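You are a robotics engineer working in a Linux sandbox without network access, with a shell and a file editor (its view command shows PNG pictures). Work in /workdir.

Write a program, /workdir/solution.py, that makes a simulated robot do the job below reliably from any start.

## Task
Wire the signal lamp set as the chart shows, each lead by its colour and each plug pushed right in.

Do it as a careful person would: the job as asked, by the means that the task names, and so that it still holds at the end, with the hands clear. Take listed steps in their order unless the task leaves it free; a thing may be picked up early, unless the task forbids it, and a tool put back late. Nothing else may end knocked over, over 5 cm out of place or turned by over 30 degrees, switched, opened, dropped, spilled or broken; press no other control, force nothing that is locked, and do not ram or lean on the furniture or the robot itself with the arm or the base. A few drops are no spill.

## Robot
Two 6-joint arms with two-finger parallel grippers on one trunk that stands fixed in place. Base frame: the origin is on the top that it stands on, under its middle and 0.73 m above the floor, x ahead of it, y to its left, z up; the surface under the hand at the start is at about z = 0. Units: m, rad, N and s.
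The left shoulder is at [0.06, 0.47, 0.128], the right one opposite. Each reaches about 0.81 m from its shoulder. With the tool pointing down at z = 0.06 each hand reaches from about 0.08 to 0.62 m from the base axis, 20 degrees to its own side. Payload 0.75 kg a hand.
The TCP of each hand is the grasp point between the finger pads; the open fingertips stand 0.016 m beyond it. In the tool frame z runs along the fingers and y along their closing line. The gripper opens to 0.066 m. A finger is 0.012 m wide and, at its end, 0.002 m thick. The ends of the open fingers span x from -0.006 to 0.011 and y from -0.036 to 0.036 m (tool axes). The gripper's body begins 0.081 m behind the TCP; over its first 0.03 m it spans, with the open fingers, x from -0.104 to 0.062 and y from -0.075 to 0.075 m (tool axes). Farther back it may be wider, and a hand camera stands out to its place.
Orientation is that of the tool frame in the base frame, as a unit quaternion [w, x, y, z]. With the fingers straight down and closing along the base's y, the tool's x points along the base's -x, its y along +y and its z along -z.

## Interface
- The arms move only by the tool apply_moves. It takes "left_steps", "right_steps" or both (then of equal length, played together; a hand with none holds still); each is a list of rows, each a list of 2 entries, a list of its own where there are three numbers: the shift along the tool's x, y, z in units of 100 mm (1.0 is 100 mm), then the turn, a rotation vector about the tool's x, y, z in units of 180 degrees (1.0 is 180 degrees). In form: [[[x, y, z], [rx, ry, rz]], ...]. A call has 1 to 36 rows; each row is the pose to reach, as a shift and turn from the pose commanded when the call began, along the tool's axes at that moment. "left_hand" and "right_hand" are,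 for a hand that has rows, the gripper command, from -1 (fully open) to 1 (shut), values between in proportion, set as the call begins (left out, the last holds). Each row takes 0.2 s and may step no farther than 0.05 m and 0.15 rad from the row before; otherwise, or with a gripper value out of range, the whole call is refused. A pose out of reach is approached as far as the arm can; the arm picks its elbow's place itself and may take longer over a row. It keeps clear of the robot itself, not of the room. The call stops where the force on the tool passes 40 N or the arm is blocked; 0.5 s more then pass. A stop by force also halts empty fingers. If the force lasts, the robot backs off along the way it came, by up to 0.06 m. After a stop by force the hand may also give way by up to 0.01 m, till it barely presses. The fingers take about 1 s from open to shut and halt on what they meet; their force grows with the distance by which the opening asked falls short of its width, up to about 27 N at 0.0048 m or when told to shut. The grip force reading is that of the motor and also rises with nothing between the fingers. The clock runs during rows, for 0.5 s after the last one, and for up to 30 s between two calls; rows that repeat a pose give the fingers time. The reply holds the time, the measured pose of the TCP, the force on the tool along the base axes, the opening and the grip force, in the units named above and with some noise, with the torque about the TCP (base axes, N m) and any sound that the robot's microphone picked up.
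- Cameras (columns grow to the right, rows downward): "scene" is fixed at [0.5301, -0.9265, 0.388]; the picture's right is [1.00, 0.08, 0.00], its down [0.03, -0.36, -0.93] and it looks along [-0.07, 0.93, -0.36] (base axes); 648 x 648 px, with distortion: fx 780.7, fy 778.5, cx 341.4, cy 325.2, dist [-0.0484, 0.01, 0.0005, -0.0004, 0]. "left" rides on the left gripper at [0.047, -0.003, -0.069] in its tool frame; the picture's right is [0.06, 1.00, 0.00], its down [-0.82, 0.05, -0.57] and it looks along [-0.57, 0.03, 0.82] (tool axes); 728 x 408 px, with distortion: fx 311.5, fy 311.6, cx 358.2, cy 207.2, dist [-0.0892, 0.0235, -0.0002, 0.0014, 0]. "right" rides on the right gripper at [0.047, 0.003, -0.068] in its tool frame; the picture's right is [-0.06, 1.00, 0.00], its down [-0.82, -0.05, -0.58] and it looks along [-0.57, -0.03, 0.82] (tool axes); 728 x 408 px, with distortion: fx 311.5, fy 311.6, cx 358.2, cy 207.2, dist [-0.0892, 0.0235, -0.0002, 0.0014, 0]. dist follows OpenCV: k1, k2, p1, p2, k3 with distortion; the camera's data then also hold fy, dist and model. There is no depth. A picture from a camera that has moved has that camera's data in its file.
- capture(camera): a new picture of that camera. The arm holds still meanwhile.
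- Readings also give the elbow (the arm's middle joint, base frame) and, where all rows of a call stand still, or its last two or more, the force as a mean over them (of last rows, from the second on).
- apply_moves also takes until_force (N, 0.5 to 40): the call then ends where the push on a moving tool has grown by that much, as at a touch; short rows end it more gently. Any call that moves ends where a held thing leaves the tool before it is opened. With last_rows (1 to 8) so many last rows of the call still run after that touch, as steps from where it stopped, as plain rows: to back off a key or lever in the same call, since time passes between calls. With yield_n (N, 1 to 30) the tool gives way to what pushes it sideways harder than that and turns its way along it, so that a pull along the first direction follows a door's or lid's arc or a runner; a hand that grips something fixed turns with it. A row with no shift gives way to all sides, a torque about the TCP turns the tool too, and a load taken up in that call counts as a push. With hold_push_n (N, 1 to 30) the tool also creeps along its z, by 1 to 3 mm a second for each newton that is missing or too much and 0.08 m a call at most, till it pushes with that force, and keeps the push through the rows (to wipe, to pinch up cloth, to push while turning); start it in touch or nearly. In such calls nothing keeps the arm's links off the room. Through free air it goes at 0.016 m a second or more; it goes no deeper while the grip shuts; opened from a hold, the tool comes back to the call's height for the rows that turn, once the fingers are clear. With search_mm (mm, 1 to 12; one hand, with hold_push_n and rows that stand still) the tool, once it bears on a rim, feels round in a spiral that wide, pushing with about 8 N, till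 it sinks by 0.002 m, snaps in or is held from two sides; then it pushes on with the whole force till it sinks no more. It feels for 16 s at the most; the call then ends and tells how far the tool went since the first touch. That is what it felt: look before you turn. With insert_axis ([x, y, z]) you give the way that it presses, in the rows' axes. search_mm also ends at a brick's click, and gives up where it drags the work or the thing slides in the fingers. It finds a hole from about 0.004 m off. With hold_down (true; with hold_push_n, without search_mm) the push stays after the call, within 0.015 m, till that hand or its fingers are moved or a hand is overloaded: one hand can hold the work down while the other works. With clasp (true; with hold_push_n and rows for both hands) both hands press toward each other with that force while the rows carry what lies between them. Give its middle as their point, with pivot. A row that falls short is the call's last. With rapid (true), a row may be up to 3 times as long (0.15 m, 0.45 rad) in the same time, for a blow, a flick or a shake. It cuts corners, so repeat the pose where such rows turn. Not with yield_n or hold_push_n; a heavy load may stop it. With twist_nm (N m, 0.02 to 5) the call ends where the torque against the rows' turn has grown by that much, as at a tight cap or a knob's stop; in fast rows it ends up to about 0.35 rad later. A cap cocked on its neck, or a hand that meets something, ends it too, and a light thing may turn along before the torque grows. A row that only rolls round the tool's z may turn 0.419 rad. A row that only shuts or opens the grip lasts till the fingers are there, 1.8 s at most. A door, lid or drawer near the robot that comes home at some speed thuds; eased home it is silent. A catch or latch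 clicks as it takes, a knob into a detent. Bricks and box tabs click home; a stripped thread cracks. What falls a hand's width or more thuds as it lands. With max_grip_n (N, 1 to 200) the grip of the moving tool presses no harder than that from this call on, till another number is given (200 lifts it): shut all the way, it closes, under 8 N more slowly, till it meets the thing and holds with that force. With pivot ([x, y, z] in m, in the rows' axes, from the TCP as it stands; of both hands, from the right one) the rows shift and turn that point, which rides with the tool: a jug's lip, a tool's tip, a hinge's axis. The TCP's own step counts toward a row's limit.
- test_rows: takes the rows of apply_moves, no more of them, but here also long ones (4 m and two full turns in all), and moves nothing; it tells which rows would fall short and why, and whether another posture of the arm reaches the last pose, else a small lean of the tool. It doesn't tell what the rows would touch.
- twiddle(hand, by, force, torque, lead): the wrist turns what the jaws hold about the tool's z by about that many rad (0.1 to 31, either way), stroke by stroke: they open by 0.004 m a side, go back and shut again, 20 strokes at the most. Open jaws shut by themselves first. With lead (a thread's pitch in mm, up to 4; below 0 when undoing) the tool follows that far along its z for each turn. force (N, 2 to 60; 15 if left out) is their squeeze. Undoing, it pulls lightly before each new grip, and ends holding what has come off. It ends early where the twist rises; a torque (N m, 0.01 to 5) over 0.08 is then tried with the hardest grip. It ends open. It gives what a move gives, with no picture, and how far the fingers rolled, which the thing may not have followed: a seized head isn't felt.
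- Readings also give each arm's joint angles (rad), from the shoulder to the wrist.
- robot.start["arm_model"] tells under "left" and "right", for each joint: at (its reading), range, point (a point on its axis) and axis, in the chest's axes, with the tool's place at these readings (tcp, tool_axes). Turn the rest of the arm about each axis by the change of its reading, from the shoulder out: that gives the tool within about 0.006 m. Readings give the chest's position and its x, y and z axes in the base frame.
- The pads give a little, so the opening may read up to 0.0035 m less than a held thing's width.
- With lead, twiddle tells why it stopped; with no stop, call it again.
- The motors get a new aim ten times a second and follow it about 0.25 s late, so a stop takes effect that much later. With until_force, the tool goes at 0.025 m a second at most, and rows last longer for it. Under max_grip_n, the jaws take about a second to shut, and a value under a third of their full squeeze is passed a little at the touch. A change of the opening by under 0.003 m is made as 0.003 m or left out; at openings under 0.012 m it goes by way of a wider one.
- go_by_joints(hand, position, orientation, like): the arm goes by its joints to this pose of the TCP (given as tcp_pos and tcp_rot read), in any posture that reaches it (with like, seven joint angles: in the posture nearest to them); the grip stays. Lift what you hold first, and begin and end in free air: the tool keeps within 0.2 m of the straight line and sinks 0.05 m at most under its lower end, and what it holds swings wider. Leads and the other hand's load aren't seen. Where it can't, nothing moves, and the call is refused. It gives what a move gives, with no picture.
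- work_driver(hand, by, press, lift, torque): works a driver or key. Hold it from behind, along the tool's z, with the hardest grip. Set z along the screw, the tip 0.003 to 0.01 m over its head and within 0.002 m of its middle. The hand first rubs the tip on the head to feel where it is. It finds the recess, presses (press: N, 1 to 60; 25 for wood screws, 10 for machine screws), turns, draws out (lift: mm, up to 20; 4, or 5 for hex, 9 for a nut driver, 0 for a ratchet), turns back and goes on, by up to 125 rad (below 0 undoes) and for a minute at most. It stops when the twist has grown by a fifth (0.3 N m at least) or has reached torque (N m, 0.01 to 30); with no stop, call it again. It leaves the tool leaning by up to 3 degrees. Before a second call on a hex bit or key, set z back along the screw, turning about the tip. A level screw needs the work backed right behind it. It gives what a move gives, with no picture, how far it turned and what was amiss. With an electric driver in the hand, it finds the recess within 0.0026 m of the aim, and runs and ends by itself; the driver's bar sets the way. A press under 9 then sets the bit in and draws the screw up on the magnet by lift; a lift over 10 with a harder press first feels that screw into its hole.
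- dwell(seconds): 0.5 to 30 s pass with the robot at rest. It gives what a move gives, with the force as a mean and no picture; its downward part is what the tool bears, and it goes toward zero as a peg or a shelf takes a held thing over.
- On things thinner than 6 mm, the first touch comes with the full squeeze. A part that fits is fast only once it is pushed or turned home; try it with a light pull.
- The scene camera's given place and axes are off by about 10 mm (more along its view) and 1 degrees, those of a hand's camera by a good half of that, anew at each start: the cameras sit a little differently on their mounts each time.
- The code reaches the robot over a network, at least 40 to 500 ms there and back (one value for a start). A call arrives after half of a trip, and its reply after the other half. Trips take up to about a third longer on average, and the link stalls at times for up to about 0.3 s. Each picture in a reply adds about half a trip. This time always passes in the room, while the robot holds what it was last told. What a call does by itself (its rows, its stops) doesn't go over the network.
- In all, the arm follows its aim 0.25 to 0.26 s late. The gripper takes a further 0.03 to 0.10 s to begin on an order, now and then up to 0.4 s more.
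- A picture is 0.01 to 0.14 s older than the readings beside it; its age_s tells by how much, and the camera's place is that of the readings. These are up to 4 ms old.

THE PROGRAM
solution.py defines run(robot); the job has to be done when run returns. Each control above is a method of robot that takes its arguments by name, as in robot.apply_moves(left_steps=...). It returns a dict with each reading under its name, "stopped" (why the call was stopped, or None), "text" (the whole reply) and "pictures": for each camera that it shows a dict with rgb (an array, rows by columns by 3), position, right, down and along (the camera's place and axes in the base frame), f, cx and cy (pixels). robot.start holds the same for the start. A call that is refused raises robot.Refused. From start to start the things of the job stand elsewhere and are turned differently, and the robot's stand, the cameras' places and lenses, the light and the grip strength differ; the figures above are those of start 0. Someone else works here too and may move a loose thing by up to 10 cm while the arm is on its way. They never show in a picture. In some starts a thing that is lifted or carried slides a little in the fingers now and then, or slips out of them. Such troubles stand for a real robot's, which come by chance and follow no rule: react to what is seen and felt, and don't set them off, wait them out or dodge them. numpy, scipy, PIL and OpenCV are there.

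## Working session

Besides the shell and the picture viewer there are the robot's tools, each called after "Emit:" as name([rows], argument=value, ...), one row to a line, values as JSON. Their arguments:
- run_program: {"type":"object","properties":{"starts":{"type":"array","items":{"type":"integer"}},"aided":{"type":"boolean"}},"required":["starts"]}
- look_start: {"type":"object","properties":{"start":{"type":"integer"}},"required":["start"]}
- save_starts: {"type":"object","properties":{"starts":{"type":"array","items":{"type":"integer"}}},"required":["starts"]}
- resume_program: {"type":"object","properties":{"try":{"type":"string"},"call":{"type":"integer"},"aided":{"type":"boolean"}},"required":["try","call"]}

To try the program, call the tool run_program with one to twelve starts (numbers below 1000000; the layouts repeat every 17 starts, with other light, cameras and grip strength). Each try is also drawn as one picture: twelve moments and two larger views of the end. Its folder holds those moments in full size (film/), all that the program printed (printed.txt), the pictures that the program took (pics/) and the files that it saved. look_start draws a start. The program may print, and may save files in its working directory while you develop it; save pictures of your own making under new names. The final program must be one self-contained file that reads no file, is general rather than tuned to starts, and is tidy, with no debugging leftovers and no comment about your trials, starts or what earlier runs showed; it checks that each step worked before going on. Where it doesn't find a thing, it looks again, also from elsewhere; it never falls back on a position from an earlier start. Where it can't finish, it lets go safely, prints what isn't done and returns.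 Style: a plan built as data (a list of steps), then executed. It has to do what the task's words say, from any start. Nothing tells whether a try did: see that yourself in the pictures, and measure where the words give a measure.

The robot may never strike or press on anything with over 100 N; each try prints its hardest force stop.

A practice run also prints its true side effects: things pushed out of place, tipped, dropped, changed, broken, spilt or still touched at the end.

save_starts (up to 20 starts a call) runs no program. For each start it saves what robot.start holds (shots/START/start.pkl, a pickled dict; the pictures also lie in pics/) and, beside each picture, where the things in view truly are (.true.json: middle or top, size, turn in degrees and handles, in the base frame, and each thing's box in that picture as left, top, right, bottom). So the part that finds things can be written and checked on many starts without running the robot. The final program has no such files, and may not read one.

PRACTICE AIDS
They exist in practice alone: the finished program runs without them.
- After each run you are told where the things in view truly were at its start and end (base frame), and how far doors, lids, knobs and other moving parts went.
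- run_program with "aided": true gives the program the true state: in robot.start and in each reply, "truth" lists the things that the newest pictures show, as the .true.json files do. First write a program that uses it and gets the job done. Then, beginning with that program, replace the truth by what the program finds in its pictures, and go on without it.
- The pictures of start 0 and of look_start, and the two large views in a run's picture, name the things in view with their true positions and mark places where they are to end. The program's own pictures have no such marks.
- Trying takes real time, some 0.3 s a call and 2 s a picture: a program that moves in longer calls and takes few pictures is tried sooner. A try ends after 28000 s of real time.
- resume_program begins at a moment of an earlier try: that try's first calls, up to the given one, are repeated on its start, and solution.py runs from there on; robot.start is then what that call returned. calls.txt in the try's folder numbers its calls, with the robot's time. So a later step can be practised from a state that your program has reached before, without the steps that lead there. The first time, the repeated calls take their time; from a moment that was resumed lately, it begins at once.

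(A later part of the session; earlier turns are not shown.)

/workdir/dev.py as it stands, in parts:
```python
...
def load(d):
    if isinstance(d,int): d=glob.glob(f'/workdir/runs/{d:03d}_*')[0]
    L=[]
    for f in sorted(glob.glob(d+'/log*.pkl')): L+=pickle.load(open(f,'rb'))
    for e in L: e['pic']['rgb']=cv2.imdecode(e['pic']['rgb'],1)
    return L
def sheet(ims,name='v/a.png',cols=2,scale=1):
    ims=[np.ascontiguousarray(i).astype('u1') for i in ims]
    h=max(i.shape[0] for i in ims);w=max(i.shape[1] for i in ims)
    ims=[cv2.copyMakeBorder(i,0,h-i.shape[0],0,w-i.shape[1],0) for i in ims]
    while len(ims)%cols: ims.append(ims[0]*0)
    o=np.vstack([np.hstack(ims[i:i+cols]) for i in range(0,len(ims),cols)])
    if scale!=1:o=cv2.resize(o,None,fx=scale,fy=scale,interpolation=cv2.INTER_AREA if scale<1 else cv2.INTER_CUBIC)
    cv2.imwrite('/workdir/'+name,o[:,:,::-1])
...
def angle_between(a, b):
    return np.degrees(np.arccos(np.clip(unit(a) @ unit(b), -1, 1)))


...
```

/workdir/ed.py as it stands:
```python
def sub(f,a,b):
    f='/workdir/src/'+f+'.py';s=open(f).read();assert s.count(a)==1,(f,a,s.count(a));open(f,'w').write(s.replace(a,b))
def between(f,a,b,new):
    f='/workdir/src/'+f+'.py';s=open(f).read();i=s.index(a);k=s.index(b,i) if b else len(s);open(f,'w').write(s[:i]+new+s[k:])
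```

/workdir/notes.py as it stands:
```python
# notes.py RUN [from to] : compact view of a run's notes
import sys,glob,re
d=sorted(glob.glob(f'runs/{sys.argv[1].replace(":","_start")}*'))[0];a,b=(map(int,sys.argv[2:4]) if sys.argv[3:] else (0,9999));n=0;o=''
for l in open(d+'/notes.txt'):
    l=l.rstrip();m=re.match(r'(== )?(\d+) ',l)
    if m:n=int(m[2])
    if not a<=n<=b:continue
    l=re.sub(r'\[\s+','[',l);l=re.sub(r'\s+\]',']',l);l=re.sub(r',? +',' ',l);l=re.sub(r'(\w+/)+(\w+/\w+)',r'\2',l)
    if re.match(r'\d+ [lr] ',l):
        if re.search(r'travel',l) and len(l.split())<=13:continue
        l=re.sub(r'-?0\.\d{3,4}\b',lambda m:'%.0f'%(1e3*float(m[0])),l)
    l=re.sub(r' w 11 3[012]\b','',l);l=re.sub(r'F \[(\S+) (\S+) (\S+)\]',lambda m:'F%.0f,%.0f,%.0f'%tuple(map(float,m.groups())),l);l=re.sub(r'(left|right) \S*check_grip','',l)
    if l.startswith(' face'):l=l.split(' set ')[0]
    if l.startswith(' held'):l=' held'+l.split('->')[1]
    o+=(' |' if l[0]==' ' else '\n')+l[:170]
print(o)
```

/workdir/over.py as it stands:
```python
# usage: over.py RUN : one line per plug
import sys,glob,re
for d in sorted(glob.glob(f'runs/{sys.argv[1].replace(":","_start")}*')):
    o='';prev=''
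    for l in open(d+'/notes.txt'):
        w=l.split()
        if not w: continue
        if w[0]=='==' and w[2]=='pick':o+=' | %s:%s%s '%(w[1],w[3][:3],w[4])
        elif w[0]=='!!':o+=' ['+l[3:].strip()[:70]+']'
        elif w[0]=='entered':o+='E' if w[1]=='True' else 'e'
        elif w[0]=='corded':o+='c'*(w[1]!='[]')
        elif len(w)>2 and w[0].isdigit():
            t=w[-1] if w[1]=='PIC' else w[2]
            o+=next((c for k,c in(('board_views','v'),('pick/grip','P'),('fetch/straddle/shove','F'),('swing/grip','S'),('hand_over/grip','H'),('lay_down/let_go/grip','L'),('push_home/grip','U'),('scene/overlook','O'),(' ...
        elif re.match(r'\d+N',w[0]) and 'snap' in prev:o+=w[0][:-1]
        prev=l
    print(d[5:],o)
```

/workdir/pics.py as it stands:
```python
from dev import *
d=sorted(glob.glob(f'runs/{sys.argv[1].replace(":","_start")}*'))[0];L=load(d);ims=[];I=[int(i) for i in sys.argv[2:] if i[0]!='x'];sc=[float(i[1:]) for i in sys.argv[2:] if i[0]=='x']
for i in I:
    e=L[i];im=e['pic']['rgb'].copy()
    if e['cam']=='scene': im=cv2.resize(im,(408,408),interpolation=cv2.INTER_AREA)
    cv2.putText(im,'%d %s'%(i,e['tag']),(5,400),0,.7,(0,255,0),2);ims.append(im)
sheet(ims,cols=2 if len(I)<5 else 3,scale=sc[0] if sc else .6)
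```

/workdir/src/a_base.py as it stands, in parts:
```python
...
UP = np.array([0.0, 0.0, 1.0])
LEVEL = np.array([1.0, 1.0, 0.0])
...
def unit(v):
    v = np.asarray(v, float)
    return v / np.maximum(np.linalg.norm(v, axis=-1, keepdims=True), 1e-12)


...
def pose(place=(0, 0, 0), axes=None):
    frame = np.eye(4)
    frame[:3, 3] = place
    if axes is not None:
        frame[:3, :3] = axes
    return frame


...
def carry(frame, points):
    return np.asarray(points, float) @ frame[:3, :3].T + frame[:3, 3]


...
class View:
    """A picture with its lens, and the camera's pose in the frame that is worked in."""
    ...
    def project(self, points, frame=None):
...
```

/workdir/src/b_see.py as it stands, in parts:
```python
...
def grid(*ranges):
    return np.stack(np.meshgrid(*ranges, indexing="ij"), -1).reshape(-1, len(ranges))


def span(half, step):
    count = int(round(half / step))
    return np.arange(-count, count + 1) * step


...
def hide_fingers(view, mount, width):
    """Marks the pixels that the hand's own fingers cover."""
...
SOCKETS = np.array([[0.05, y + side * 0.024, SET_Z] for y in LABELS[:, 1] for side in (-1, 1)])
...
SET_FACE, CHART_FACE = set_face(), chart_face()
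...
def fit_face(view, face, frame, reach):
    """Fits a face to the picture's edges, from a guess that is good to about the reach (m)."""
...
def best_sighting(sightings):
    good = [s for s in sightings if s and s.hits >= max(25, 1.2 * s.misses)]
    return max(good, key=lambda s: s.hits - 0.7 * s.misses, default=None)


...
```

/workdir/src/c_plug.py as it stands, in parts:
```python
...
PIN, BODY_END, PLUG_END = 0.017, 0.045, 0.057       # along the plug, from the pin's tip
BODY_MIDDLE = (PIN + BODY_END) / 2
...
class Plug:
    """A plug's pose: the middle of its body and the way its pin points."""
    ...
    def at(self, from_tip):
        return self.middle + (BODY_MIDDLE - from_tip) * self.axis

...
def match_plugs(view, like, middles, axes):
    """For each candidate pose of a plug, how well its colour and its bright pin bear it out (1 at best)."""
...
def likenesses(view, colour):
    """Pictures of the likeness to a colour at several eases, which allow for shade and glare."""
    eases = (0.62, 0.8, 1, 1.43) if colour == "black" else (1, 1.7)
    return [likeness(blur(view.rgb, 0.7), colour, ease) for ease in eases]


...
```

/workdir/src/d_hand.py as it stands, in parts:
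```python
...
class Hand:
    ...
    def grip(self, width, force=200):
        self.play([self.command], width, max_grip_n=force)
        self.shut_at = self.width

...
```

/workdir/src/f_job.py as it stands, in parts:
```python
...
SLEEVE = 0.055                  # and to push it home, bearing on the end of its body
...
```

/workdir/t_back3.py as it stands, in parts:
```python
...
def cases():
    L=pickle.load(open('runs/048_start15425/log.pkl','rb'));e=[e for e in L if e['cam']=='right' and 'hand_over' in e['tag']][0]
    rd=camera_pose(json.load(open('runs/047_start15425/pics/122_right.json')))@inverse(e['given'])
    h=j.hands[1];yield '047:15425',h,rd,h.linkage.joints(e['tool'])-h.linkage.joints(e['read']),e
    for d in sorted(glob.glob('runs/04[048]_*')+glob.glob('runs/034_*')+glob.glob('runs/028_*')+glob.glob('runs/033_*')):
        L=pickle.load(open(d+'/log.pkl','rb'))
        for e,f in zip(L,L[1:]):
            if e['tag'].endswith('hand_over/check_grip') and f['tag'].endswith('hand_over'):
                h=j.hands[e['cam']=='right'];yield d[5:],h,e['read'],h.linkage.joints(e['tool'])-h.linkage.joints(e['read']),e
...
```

View /workdir/v/a.png

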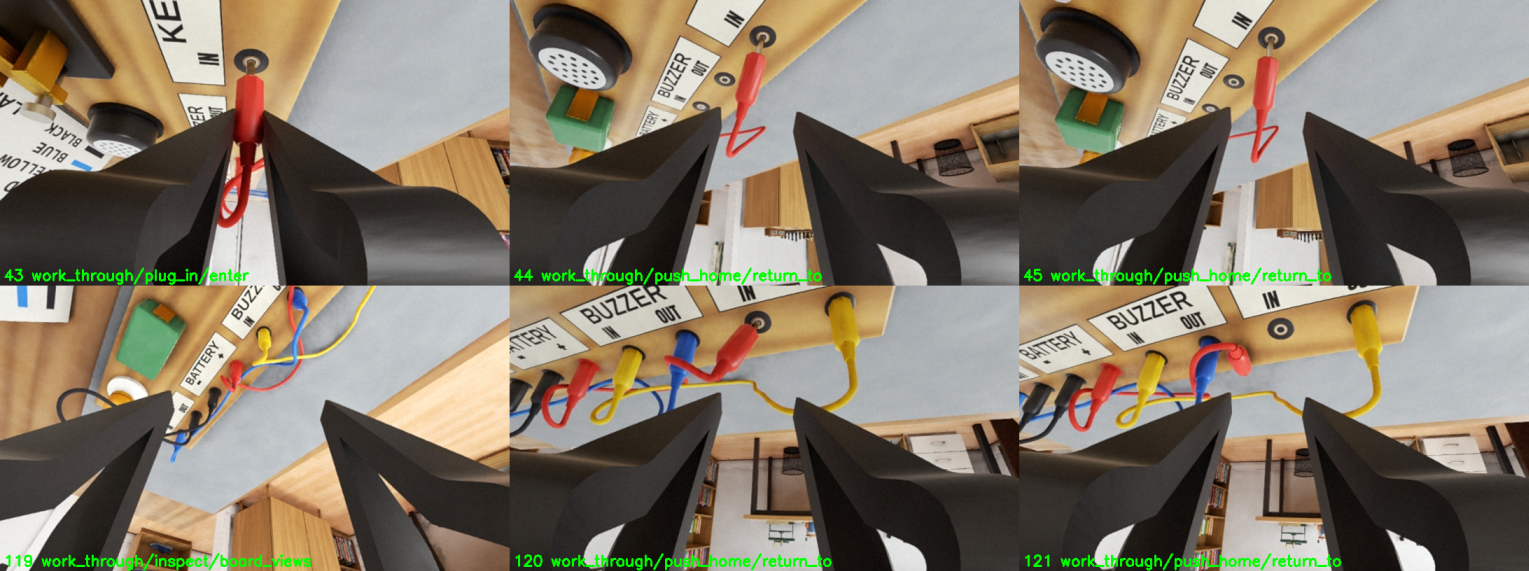

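```bash
cd /workdir; cat > t_depth.py <<'E'
# depth of each plug when first let go
import re,glob,sys,numpy as np
R=[]
for f in sorted(sum((glob.glob(f'runs/{r}*/notes.txt') for r in sys.argv[1:]),[])):
    T=open(f).read()
    for m in re.finditer(r'== (\d+) plug_in (\w+) (\d)\n(.*?)== \d+ push_home \w+ \d\n(.*?)==',T,re.S):
        a,b=m[4],m[5]
        if 'press_in' not in a: continue
        pre,post=a.split('press_in/shove',1)
        ft=[float(x) for x in re.findall(r'held \S+ \S+ \S+ -> ([\d.]+)@',pre)]
        z=[(int(n),float(v.split()[2])) for n,v in re.findall(r'(\d+)N \[(.*?)\]',post)]
        ws=[round(float(w)*1e3) for w in re.findall(r'take_sleeve/grip.* w (\S+)',b) if float(w)<.015]
        zs=[float(v.split()[2]) for n,v in re.findall(r'(\d+)N \[(.*?)\]',b)]
        R.append((z[-1][1]-ft[-2],f[5:8]+':'+f[14:-10],m[1],m[2],m[3],[round(v-ft[-2],1) for n,v in z],'snap' in a,ws,zs))
R.sort(key=lambda r:-r[0]);print(len(R),np.percentile([r[0] for r in R],[1,5,25,50,75,95,99]).round(1))
for r in R[:22]:print(*r[1:])
print('many sleeve tries')
for r in R:
    if len(r[7])>2 or 0 in r[7]:print(*r[1:])
E
python t_depth.py 026 027 028 033 034 040 044 045 048 052 | cut -c1-170
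```

```text
581 [-17.8 -17.4 -16.3 -12.8 -11.8  -9.8  -6.2]
052:969024 563 blue 5 [-3.9, -4.1] False [11, 11, 11, 5] [48.3, 43.0]
052:969024 405 yellow 7 [-4.4, -5.0] False [11, 5] [46.3, 46.2, 45.9, 45.8]
052:969024 152 red 6 [-4.5, -5.1] False [11, 5] []
052:969024 825 red 6 [-4.8, -5.2] False [5] [41.2, 40.1, 40.1, 35.0]
044:135 354 blue 0 [-5.6, -5.7, -5.8, -5.7] False [5] [36.8, 36.6]
033:29 361 yellow 7 [-6.0, -6.0, -6.0, -6.2] False [] [41.8, 41.2, 40.5, 37.4, 36.9, 29.7]
048:969024 367 blue 0 [-3.6, -5.6, -6.1, -6.2] False [10, 5] [42.7, 41.8, 41.8, 41.8, 37.0]
052:12 329 yellow 4 [-5.4, -6.4] False [11, 5] [41.2, 39.2]
052:3 480 blue 5 [-5.6, -6.6] False [11, 5] [41.5, 36.4]
052:15425 346 black 1 [-5.7, -7.3] False [11, 5] [47.7, 45.9, 41.8]
028:106 331 blue 0 [-7.3, -7.4, -7.3, -7.4] False [] [41.4, 37.2]
044:144 101 red 6 [-6.8, -7.2, -7.3, -7.4] False [5] [43.9, 42.7, 38.0]
028:101 378 blue 0 [-7.6, -7.7, -7.9, -8.0] False [] [39.2, 37.3]
027:14 332 yellow 7 [-7.8, -7.8, -7.9, -8.1] False [] [42.2, 40.6, 36.7]
028:108 371 blue 0 [-6.0, -8.2, -8.3, -8.2] False [] [45.0, 45.0, 44.9, 39.9]
026:7 354 blue 0 [-6.7, -8.3, -8.3, -8.4] False [] [41.3, 40.3, 36.3]
044:144 456 blue 5 [-3.5, -6.8, -8.7, -8.7] False [5] [40.9, 37.0, 36.9]
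052:3 330 yellow 4 [-5.8, -8.7] False [6] [41.9, 39.7, 35.8, 35.6]
052:15425 521 blue 0 [-5.7, -8.8] False [5] [43.1, 39.4, 39.5]
033:31 45 red 3 [-5.1, -5.2, -5.6, -8.8] False [] [42.1, 37.0, 37.0]
028:103 289 yellow 7 [-5.5, -8.5, -8.8, -8.8] False [] [41.5, 40.6, 36.3]
026:10 522 yellow 7 [-5.7, -7.5, -8.7, -8.9] False [] [41.7, 41.5, 41.3, 38.8, 38.0, 37.3]
many sleeve tries
052:969024 563 blue 5 [-3.9, -4.1] False [11, 11, 11, 5] [48.3, 43.0]
044:132 246 yellow 4 [-10.2, -11.1, -12.5, -15.0] False [1, 1, 5] [39.8, 39.7]
```

```bash
cd /workdir && python notes.py 052:12 300 352 | cut -c1-190 | grep -v "grip 1" ; grep -h "PIC" runs/052_start12/notes.txt | awk '$1>325 && $1<392' | cut -c1-80
```

```text
300 r press_in/shove 3 [451 -165 90] F0,3,21 w 5 31 heard: snap | 23N [0.1 0.1 39.5]
301 r press_in/shove 3 [450 -165 88] F2,2,26 w 5 31 | 28N [-0.2 -0.1 36.8]
302 r press_in/let_up 3 [451 -165 87] F1,2,-0 w 5 31
304 r push_home/leave 5 [435 -192 140] F4,2,-1 w 20 0
305 r park/travel 19 [406 -419 221] F4,1,2 w 20 0
== 305 pick yellow 4
306 PIC 72 scene seek/scene | yellow [141 347 16] h-9 s1.00 | yellow [143 403 16] h-7 s0.99
307 l board_views/travel 12 [555 300 198] F-6,4,-3 w 66 0
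308 PIC 73 left seek/board_views | yellow [142 349 16] h-7 s0.88 | yellow [142 405 15] h-7 s0.88 | pick left 0.0225 q [-18. 33. 46. 3. 67. 160.] lean 0
309 l come_over/travel 36 [605 296 172] F-9,2,-3 w 32 0
310 l come_over/travel 6 [608 298 88] F0,0,1 w 32 0
311 PIC 74 left pick/come_over
312 l pick/straddle 6 [609 295 45] F0,-0,2 w 32 0
313 l settle/shift 7 [612 297 37] F-6,1,1 w 32 0 | off [0.3 -0.6 -0.4]
314 l pick/straddle 5 [612 300 25] F-1,1,3 w 23 0
315 l straddle/shove 3 [612 0.3 25] F2,0,4 w 23 0 | 3N [0.8 2. 0.]
317 l work_through/pick 5 [606 297 92] F2,-1,-4
318 PIC 75  | held 22.3@80 d0.3 s0.95 | grip None err [0.1 1.5 -1.6] tilt 88/89 z0.082 tip [167.3 351.6 79.5]
== 318 make_upright yellow 4
319 l hand_over/bring 28 [588 -15 114] F-2,2,1
320 PIC 76  | held 22.5@81 d0.5 s0.76 | grip None err [0. 0.9 1.2] tilt 36/35 z0.107 tip [176.2 28.9 85.1]
321 r make_upright/hand_over 27 [564 -74 147] F-7,-4,0 w 45 0
322 PIC 77 right make_upright/hand_over | face 41/4 [-0.4 -0.3 -0.3]
323 r make_upright/hand_over 5 [576 -55 134] F-6,-4,1 w 45 0
324 r settle/shift 7 [0.58 -49 131] F-7,-5,0 w 45 0 | off [1. -0.4 0.4]
327 l hand_over/back_away 26 [624 226 179] F8,-3,1 w 40 0
328 l park/travel 30 [415 416 221] F4,-1,1 w 40 0
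329 PIC 78  | held 39.6@30 d1.2 s1.00 | grip None err [-0.2 -1.3 -0.5] tilt 35/35 z0.108 tip [177.2 27.6 84.3]
== 329 plug_in yellow 4
330 PIC 79 scene plug_in/scene
331 r plug_in/bring 30 [548 -33 102] F-8,-8,1
332 r plug_in/hover 10 [472 -32 101] F1,2,-1
333 PIC 80 right plug_in/hover | held 39.6@30 d1.2 s1.00 | face 58/20 [-0.4 -0.2 1.1]
334 r plug_in/hover 3 [471 -24 96] F-5,-7,-0
335 PIC 81 right plug_in/hover | held 39.6@30 d1.2 s1.00 | face 60/23 [-0.4 -0.7 0.1] | corded ['red' 'black'] err [0.8 0.2 -0.6] tilt 1/1 z0.078
336 r work_through/plug_in 7 [470 -25 124] F-6,-7,-2
337 r plug_in/hover 5 [472 -28 106] F6,8,0
338 PIC 82 right plug_in/hover | held 39.6@30 d1.2 s1.00 | face 48/19 [-0.3 -0.2 0.1]
339 r plug_in/hover 4 [469 -28 97] F-0,-1,1
340 PIC 83 right plug_in/hover | held 39.6@30 d1.2 s1.00 | face 61/24 [0.3 0.2 0.] | corded ['black'] err [-0. -0. -0.3] tilt 0/1 z0.078
341 r work_through/plug_in 8 [468 -24 131] F-7,-8,-2
342 r plug_in/hover 5 [474 -29 106] F6,9,0
343 PIC 84 right plug_in/hover | held 39.6@30 d1.2 s1.00 | face 45/19 [-0. -0.2 -0.2]
344 r plug_in/hover 4 [467 -30 95] F-2,-3,-1
345 PIC 85 right plug_in/hover | held 39.6@30 d1.2 s1.00 | face 65/21 [0. 0.2 0.1] | corded ['black'] err [0. 0.4 -0.2] tilt 1/1 z0.076
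346 r work_through/plug_in 7 [469 -23 123] F-6,-7,-1
347 r plug_in/hover 5 [472 -28 106] F6,9,0
348 PIC 86 right plug_in/hover | held 39.6@30 d1.2 s1.00 | face 49/17 [-0.3 -0.2 0.]
349 r plug_in/hover 4 [470 -27 98] F-0,-2,1
350 PIC 87 right plug_in/hover | held 39.6@30 d1.2 s1.00 | face 54/27 [0. 0.1 -0.] | corded ['red' 'black'] err [0.1 0.2 -0.1] tilt 0/1 z0.079
351 r work_through/plug_in 7 [469 -25 113] F-4,-5,-1
352 r plug_in/hover 4 [472 -29 105] F6,8,-0
329 PIC 78 right work_through/make_upright/hand_over/check_grip
330 PIC 79 scene work_through/plug_in/scene
333 PIC 80 right work_through/plug_in/hover
335 PIC 81 right work_through/plug_in/hover
338 PIC 82 right work_through/plug_in/hover
340 PIC 83 right work_through/plug_in/hover
343 PIC 84 right work_through/plug_in/hover
345 PIC 85 right work_through/plug_in/hover
348 PIC 86 right work_through/plug_in/hover
350 PIC 87 right work_through/plug_in/hover
353 PIC 88 right work_through/plug_in/hover
355 PIC 89 right work_through/plug_in/hover
361 PIC 90 right work_through/plug_in/enter
380 PIC 91 right work_through/push_home/return_to
```

```bash
cd /workdir && python pics.py 052:12 72 79 81 83 89 91 x0.7; python over.py 052
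```

```text
052_start12  | 21:red3 vPSSE [forced miss]R13 | 88:red6 vPHHHHL | 126:red6 vPHE [forced miss]R17 | 184:bla2 vPHHHE [forced miss]R20 | 252:bla1 vvPHE23 | 305:yel4 vPHcccccE [the plug did not snap home]R27 | 395:yel7 vPSE23 | 447:blu0 vPSE13 | 494:blu5 vPHcccccE13v
052_start15425  | 21:red3 vPSScE [forced miss]R23 | 96:red6 vPHHHHL | 132:red6 vPL | 149:red6 vPL | 167:red6 vPL | 185:red6 vPHE [forced miss]R13 | 242:bla2 vPHHHeE [forced miss]R17 | 321:bla1 vPHE20 | 376:yel4 vPScccccE25 | 451:yel7 vPSE13 | 497:blu0 vPSE17 | 547:blu5 vPHE17v
052_start3  | 24:red3 vPScE [forced miss]R20 | 90:red6 vPHHHHL | 127:red6 vPHE [forced miss]R17 | 187:bla2 vPHHHE [forced miss]R20 | 255:bla1 vPHE13 | 306:yel4 vPSE20 | 357:yel7 vPSE20 | 406:blu0 vPSE17 | 456:blu5 vPHE17v
052_start969024  | 21:red3 vPSScE [forced miss]R17 | 93:red6 vPHHHHL | 129:red6 vPHE [forced miss]R [the fingers missed the standing plug]R [the fingers missed the standing plug] | 210:bla2 vPHHHE [forced miss]R20 | 278:bla1 vvPHE17 | 330:yel4 vPSE25 | 383:yel7 vPSE [the plug slipped from the fingers]R [the plug did not snap home]R [the plug did not snap home] | 484:blu0 vPSE23 | 540:blu5 vPHE [the plug did not snap home]R17v | 615:red3  | 615:red6 R [the left hand was stopped: stopped in row 1 (left hand): the force on ]R [the red plug does not stand in KEY IN] [no plug stands in the socket] | 630:bla2  | 630:bla1  | 630:yel4  | 630:yel7 R [the plug did not snap home]R [the plug did not snap home]R [the plug did not snap home] | 703:blu0  | 703:blu5 v | 705:red3  | 705:red6 vvvvvvvvFvvvvFvvvFvvvvvvPSE23 | 852:bla2  | 852:bla1  | 852:yel4  | 852:yel7 R [the plug did not snap home]R [the plug did not snap home]R [the plug did not snap home] | 924:blu0  | 924:blu5 v | 926:red3  | 926:red6  | 926:bla2  | 926:bla1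  | 926:yel4  | 926:yel7 R [the plug did not snap home]R [the plug did not snap home]R [the plug did not snap home] | 1000:blu0  | 1000:blu5 v
```

View /workdir/v/a.png

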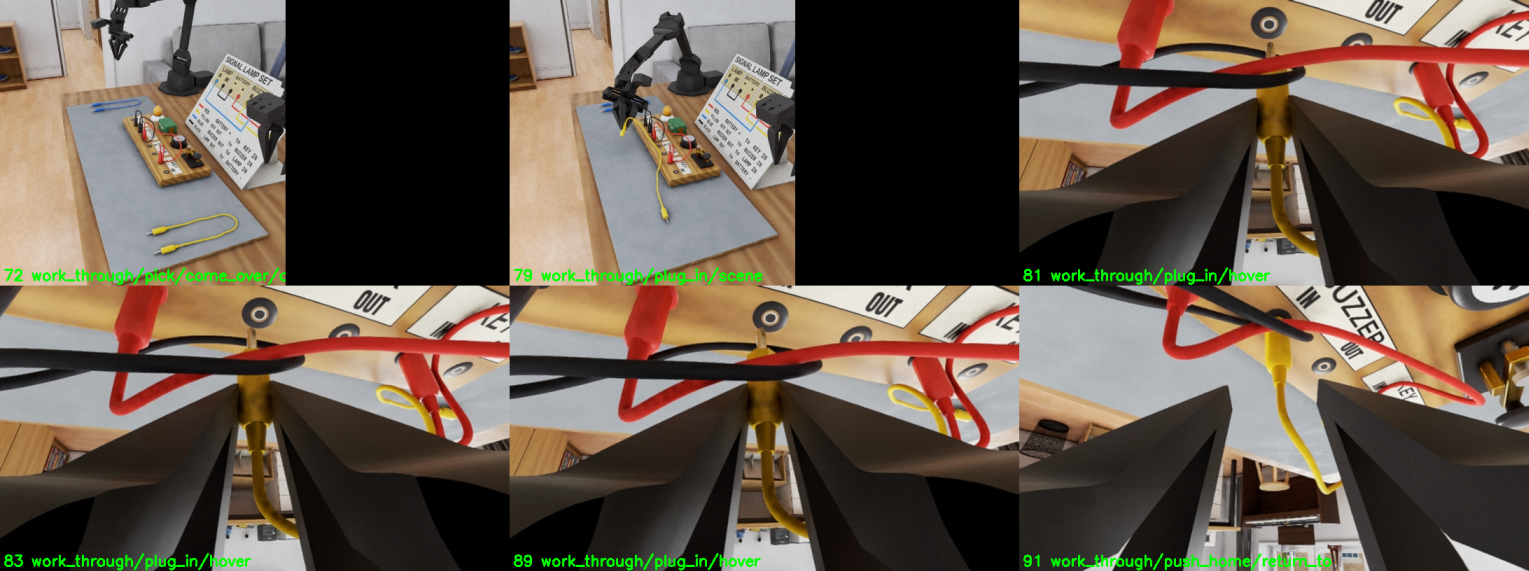

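```bash
cd /workdir && python - <<'E'
import re,glob,numpy as np
R=[]
for f in sorted(glob.glob('runs/0[45]*/notes.txt')):
    T=open(f).read()
    for m in re.finditer(r'(\d+) [lr] \S+shift \d+ \[.*?\] F \[(.*?)\].*\n   off \[(.*?)\]\n\d+ [lr] \S+take_sleeve/grip.* w (\S+)',T):
        R.append((np.linalg.norm([float(x) for x in m[3].split()]).round(1),float(m[2].split(',')[2]),float(m[4]),f[5:8]+':'+f[14:-10],m[1]))
print(len(R));print(sorted(R)[-8:]);print(sorted(R,key=lambda r:r[1])[-6:])
E
python - <<'E'
import sys;sys.path.insert(0,'/workdir')
from ed import sub
sub('c_plug','''def cord_across_pin(''','''def find_standing(view, colour, socket):
    """The plug whose pin is in a socket; one that is not far in may lean. None if it doesn't show plainly."""
    ways = grid(span(0.6, 0.04), span(0.6, 0.04), np.arange(0.003, PIN + 0.001, 0.002))
    axes, depths = unit(ways * LEVEL - UP), ways[:, 2:]
    middles = socket + (depths - BODY_MIDDLE) * axes
    scores = np.max([match_plugs(view, like, middles, axes) for like in likenesses(view, colour)], axis=0)
    best = np.argmax(scores - 60 * np.linalg.norm(depths * axes * LEVEL, axis=1))
    return Plug(middles[best], axes[best], scores[best]) if scores[best] > 0.55 else None


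def cord_across_pin(''')
E
cat dev.py | head -40; cat t_stands.py
```

```text
222
[(np.float64(4.3), -0.5, 0.0053, '044:131', '273'), (np.float64(4.4), -2.2, 0.0042, '044:138', '258'), (np.float64(4.6), -2.3, 0.0053, '044:144', '133'), (np.float64(4.8), -2.8, 0.0047, '044:146', '67'), (np.float64(5.2), -3.2, 0.0041, '040:119', '442'), (np.float64(6.1), -1.4, 0.0049, '052:3', '397'), (np.float64(6.5), 11.5, 0.0126, '052:969024', '620'), (np.float64(10.3), -1.4, 0.0017, '040:129', '445')]
[(np.float64(1.3), 1.3, 0.0, '052:969024', '189'), (np.float64(1.6), 1.4, 0.0054, '040:167', '411'), (np.float64(0.9), 2.4, 0.0055, '040:121', '342'), (np.float64(3.3), 2.7, 0.0109, '052:969024', '423'), (np.float64(1.0), 3.1, 0.0, '052:969024', '203'), (np.float64(6.5), 11.5, 0.0126, '052:969024', '620')]
import glob,pickle,sys,json
for f in sorted(glob.glob('/workdir/src/[a-w]_*.py')): exec(open(f).read())
np.set_printoptions(precision=4,suppress=True,linewidth=200)
def load(d):
    if isinstance(d,int): d=glob.glob(f'/workdir/runs/{d:03d}_*')[0]
    L=[]
    for f in sorted(glob.glob(d+'/log*.pkl')): L+=pickle.load(open(f,'rb'))
    for e in L: e['pic']['rgb']=cv2.imdecode(e['pic']['rgb'],1)
    return L
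def sheet(ims,name='v/a.png',cols=2,scale=1):
    ims=[np.ascontiguousarray(i).astype('u1') for i in ims]
    h=max(i.shape[0] for i in ims);w=max(i.shape[1] for i in ims)
    ims=[cv2.copyMakeBorder(i,0,h-i.shape[0],0,w-i.shape[1],0) for i in ims]
    while len(ims)%cols: ims.append(ims[0]*0)
    o=np.vstack([np.hstack(ims[i:i+cols]) for i in range(0,len(ims),cols)])
    if scale!=1:o=cv2.resize(o,None,fx=scale,fy=scale,interpolation=cv2.INTER_AREA if scale<1 else cv2.INTER_CUBIC)
    cv2.imwrite('/workdir/'+name,o[:,:,::-1])
def draw(im,v,plug,z=1,col=(0,255,0)):
    (p,n),seen,fits,_=plug.dbg
    for a,b,s,f in zip(p,n,seen,fits):cv2.line(im,tuple(((a+.5)*z-.5).clip(-99,9999).round().astype(int)),tuple(((a+.5)*z-.5+4*b).clip(-99,9999).round().astype(int)),col if f else (255,0,255) if s else (0,0,255))
def crop(v,plug,z=3,w=110,h=140):
    im=cv2.resize(v.rgb,None,fx=z,fy=z,interpolation=cv2.INTER_CUBIC).clip(0,255).astype('u1');draw(im,v,plug,z)
    c=v.project(plug.at(.027));return cv2.getRectSubPix(im,(int(w*z),int(h*z)),tuple(float(round(x*z)) for x in c))
def things(s):
    T={}
    for f in glob.glob(f'/workdir/shots/{s%17}/pics/*.true.json'):
        for t in json.load(open(f))['things']: T[t['name']]=t
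    return T
def frame_of(t): return pose([*t['centre'][:2],0],turn([0,0,np.radians(t['yaw']-90)]))
def shot(s): return pickle.load(open(f'/workdir/shots/{s}/start.pkl','rb'))
def dots(v,pts,im=None,col=(0,255,0)):
    im=v.rgb.clip(0,255).astype('u1') if im is None else im
    for p in v.project(pts):cv2.circle(im,tuple(p.clip(-9,999).round().astype(int)),0,col,-1)
    return im
def angle_between(a, b):
    return np.degrees(np.arccos(np.clip(unit(a) @ unit(b), -1, 1)))


def wrap(degrees):
    return (degrees + 180) % 360 - 180
from dev import *
import re,dev
exec(re.search(r'def stands.*?\n\n\n',open('src/c_plug.py').read(),re.S)[0].replace(' < 0.75',''))
W='blue black black red yellow blue red yellow'.split();R={}
for d in sorted(glob.glob('runs/027_*')):
    L=load(d)
    for i,e in enumerate(L[:125]):
        if e['tag'].split('/')[-1] in('inspect','return_to','overlook','board_views') and i>9:
            v=View(e['pic'],e['tool']@e['mount']);hide_fingers(v,e['mount'],e['width'])
            for k in range(8):
                p=carry(e['set'],SOCKETS[k])
                if sample(v.clear,v.project(p+grid([0],[0],[0,.015,.03]))).min()<.5 or np.linalg.norm(p-v.frame[:3,3])>.33: continue
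                R.setdefault((W[k],k in e['filled']),[]).append(stands(v,W[k],p))
for k in sorted(R): print(k,len(R[k]),np.percentile(R[k],[0,5,50,95,99,100]).round(2))
```

```bash
cd /workdir && cat > t_lean.py <<'E'
from dev import *
import re,time
ims=[]
for d in sorted(sum((glob.glob(f'runs/{r}_*') for r in sys.argv[1:]),[])):
    L=pickle.load(open(d+'/log.pkl','rb'));seen={}
    for l in open(d+'/notes.txt'):
        m=re.match(r'== \d+ push_home (\w+) (\d)',l)
        if m:c,s=m[1],int(m[2])
        if 'PIC' in l and 'push_home/return_to' in l:
            seen[s]=seen.get(s,0)+1
            if seen[s]>4:continue
            i=int(l.split()[2]);e=L[i];v=View(dict(e['pic'],rgb=cv2.imdecode(e['pic']['rgb'],1)),e['tool']@e['mount']);hide_fingers(v,e['mount'],e['width'])
            f=best_sighting([fit_face(v,SET_FACE,e['set'],.004)]);
            if f:v.frame=pose(carry(e['set']-f.frame,SOCKETS[s]))@v.frame
            so=carry(e['set'],SOCKETS[s]);t=time.time();p=find_standing(v,c,so);t=time.time()-t
            T=[x for x in e['truth'] or [] if x['name']==c+' plug'];x=T and min(T,key=lambda x:np.linalg.norm(x['centre']-so))
            print(d[5:8],d[14:],i,c,s,p and 's%.2f lean %.0f z %.0f sleeve %s'%(p.score,angle_between(p.axis,-UP),p.at(.0285)[2]*1e3,((p.at(SLEEVE)-so)*1e3).round()),'| true',x and (x.get('tilt'),x['centre'][2]),'%.1fs'%t)
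            im=v.rgb.clip(0,255).astype('u1').copy()
            if p:
                for q in v.project(np.array([p.at(a) for a in (0,PIN,BODY_END,SLEEVE)])):cv2.circle(im,tuple(q.round().astype(int)),3,(0,255,0),-1)
            im=im[:220,260:460].copy();cv2.putText(im,d[14:]+':%d'%i,(3,215),0,.5,(255,0,255),2);ims.append(im)
sheet(ims,cols=8)
E
python t_lean.py 052 034 040
```

```text
034 109 110 yellow 7 s0.83 lean 0 z 48 sleeve [ 0.  0. 38.] | true [] 0.3s
034 113 108 black 2 s0.64 lean 0 z 48 sleeve [ 0.  0. 38.] | true [] 0.5s
034 115 99 blue 5 s0.85 lean 0 z 48 sleeve [ 0.  0. 38.] | true [] 0.3s
034 126 102 black 2 s0.67 lean 0 z 48 sleeve [ 0.  0. 38.] | true [] 0.8s
034 130 111 red 3 None | true [] 0.5s
034 130 113 red 3 None | true [] 0.5s
034 130 115 red 3 None | true [] 0.5s
040 121 83 yellow 7 s0.83 lean 0 z 48 sleeve [ 0.  0. 38.] | true [] 0.5s
052 12 21 red 3 s0.62 lean 0 z 48 sleeve [ 0.  0. 38.] | true (1, 0.053) 0.4s
052 12 43 red 6 s0.80 lean 3 z 50 sleeve [ 2. -2. 40.] | true (3, 0.055) 0.3s
052 12 58 black 2 s0.76 lean 0 z 58 sleeve [ 0.  0. 48.] | true (1, 0.056) 0.5s
052 12 91 yellow 4 s0.90 lean 13 z 62 sleeve [-8. -8. 51.] | true (1, 0.052) 0.2s
052 15425 23 red 3 s0.68 lean 2 z 50 sleeve [ 0.  2. 40.] | true (3, 0.055) 0.3s
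052 15425 56 red 6 s0.88 lean 0 z 54 sleeve [ 0.  0. 44.] | true (2, 0.055) 0.3s
052 15425 73 black 2 s0.76 lean 3 z 58 sleeve [ 2. -2. 48.] | true (3, 0.056) 0.7s
052 3 22 red 3 s0.72 lean 0 z 50 sleeve [ 0.  0. 40.] | true (2, 0.054) 0.2s
052 3 43 red 6 s0.89 lean 0 z 56 sleeve [ 0.  0. 46.] | true (0, 0.057) 0.2s
052 3 58 black 2 s0.72 lean 2 z 48 sleeve [ 0.  2. 38.] | true (2, 0.054) 0.5s
052 969024 23 red 3 s0.67 lean 0 z 50 sleeve [ 0.  0. 40.] | true (3, 0.054) 0.4s
052 969024 44 red 6 s0.95 lean 13 z 62 sleeve [  0. -12.  51.] | true (22, 0.06) 0.3s
052 969024 45 red 6 s0.96 lean 7 z 62 sleeve [ 2. -6. 52.] | true (23, 0.06) 0.2s
052 969024 60 black 2 s0.73 lean 2 z 56 sleeve [ 0. -2. 46.] | true (2, 0.055) 0.5s
052 969024 94 yellow 7 s0.79 lean 0 z 48 sleeve [ 0.  0. 38.] | true (1, 0.049) 0.2s
052 969024 95 yellow 7 s0.82 lean 0 z 48 sleeve [ 0.  0. 38.] | true (1, 0.049) 0.2s
052 969024 118 blue 5 s0.71 lean 0 z 52 sleeve [ 0.  0. 42.] | true (3, 0.053) 0.2s
052 969024 120 red 6 s0.83 lean 25 z 60 sleeve [-21.  -8.  47.] | true (22, 0.06) 0.2s
052 969024 121 red 6 None | true (66, 0.047) 0.4s
052 969024 122 yellow 7 s0.83 lean 0 z 48 sleeve [ 0.  0. 38.] | true (0, 0.049) 0.2s
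052 969024 123 yellow 7 s0.83 lean 0 z 48 sleeve [ 0.  0. 38.] | true (0, 0.049) 0.2s
```

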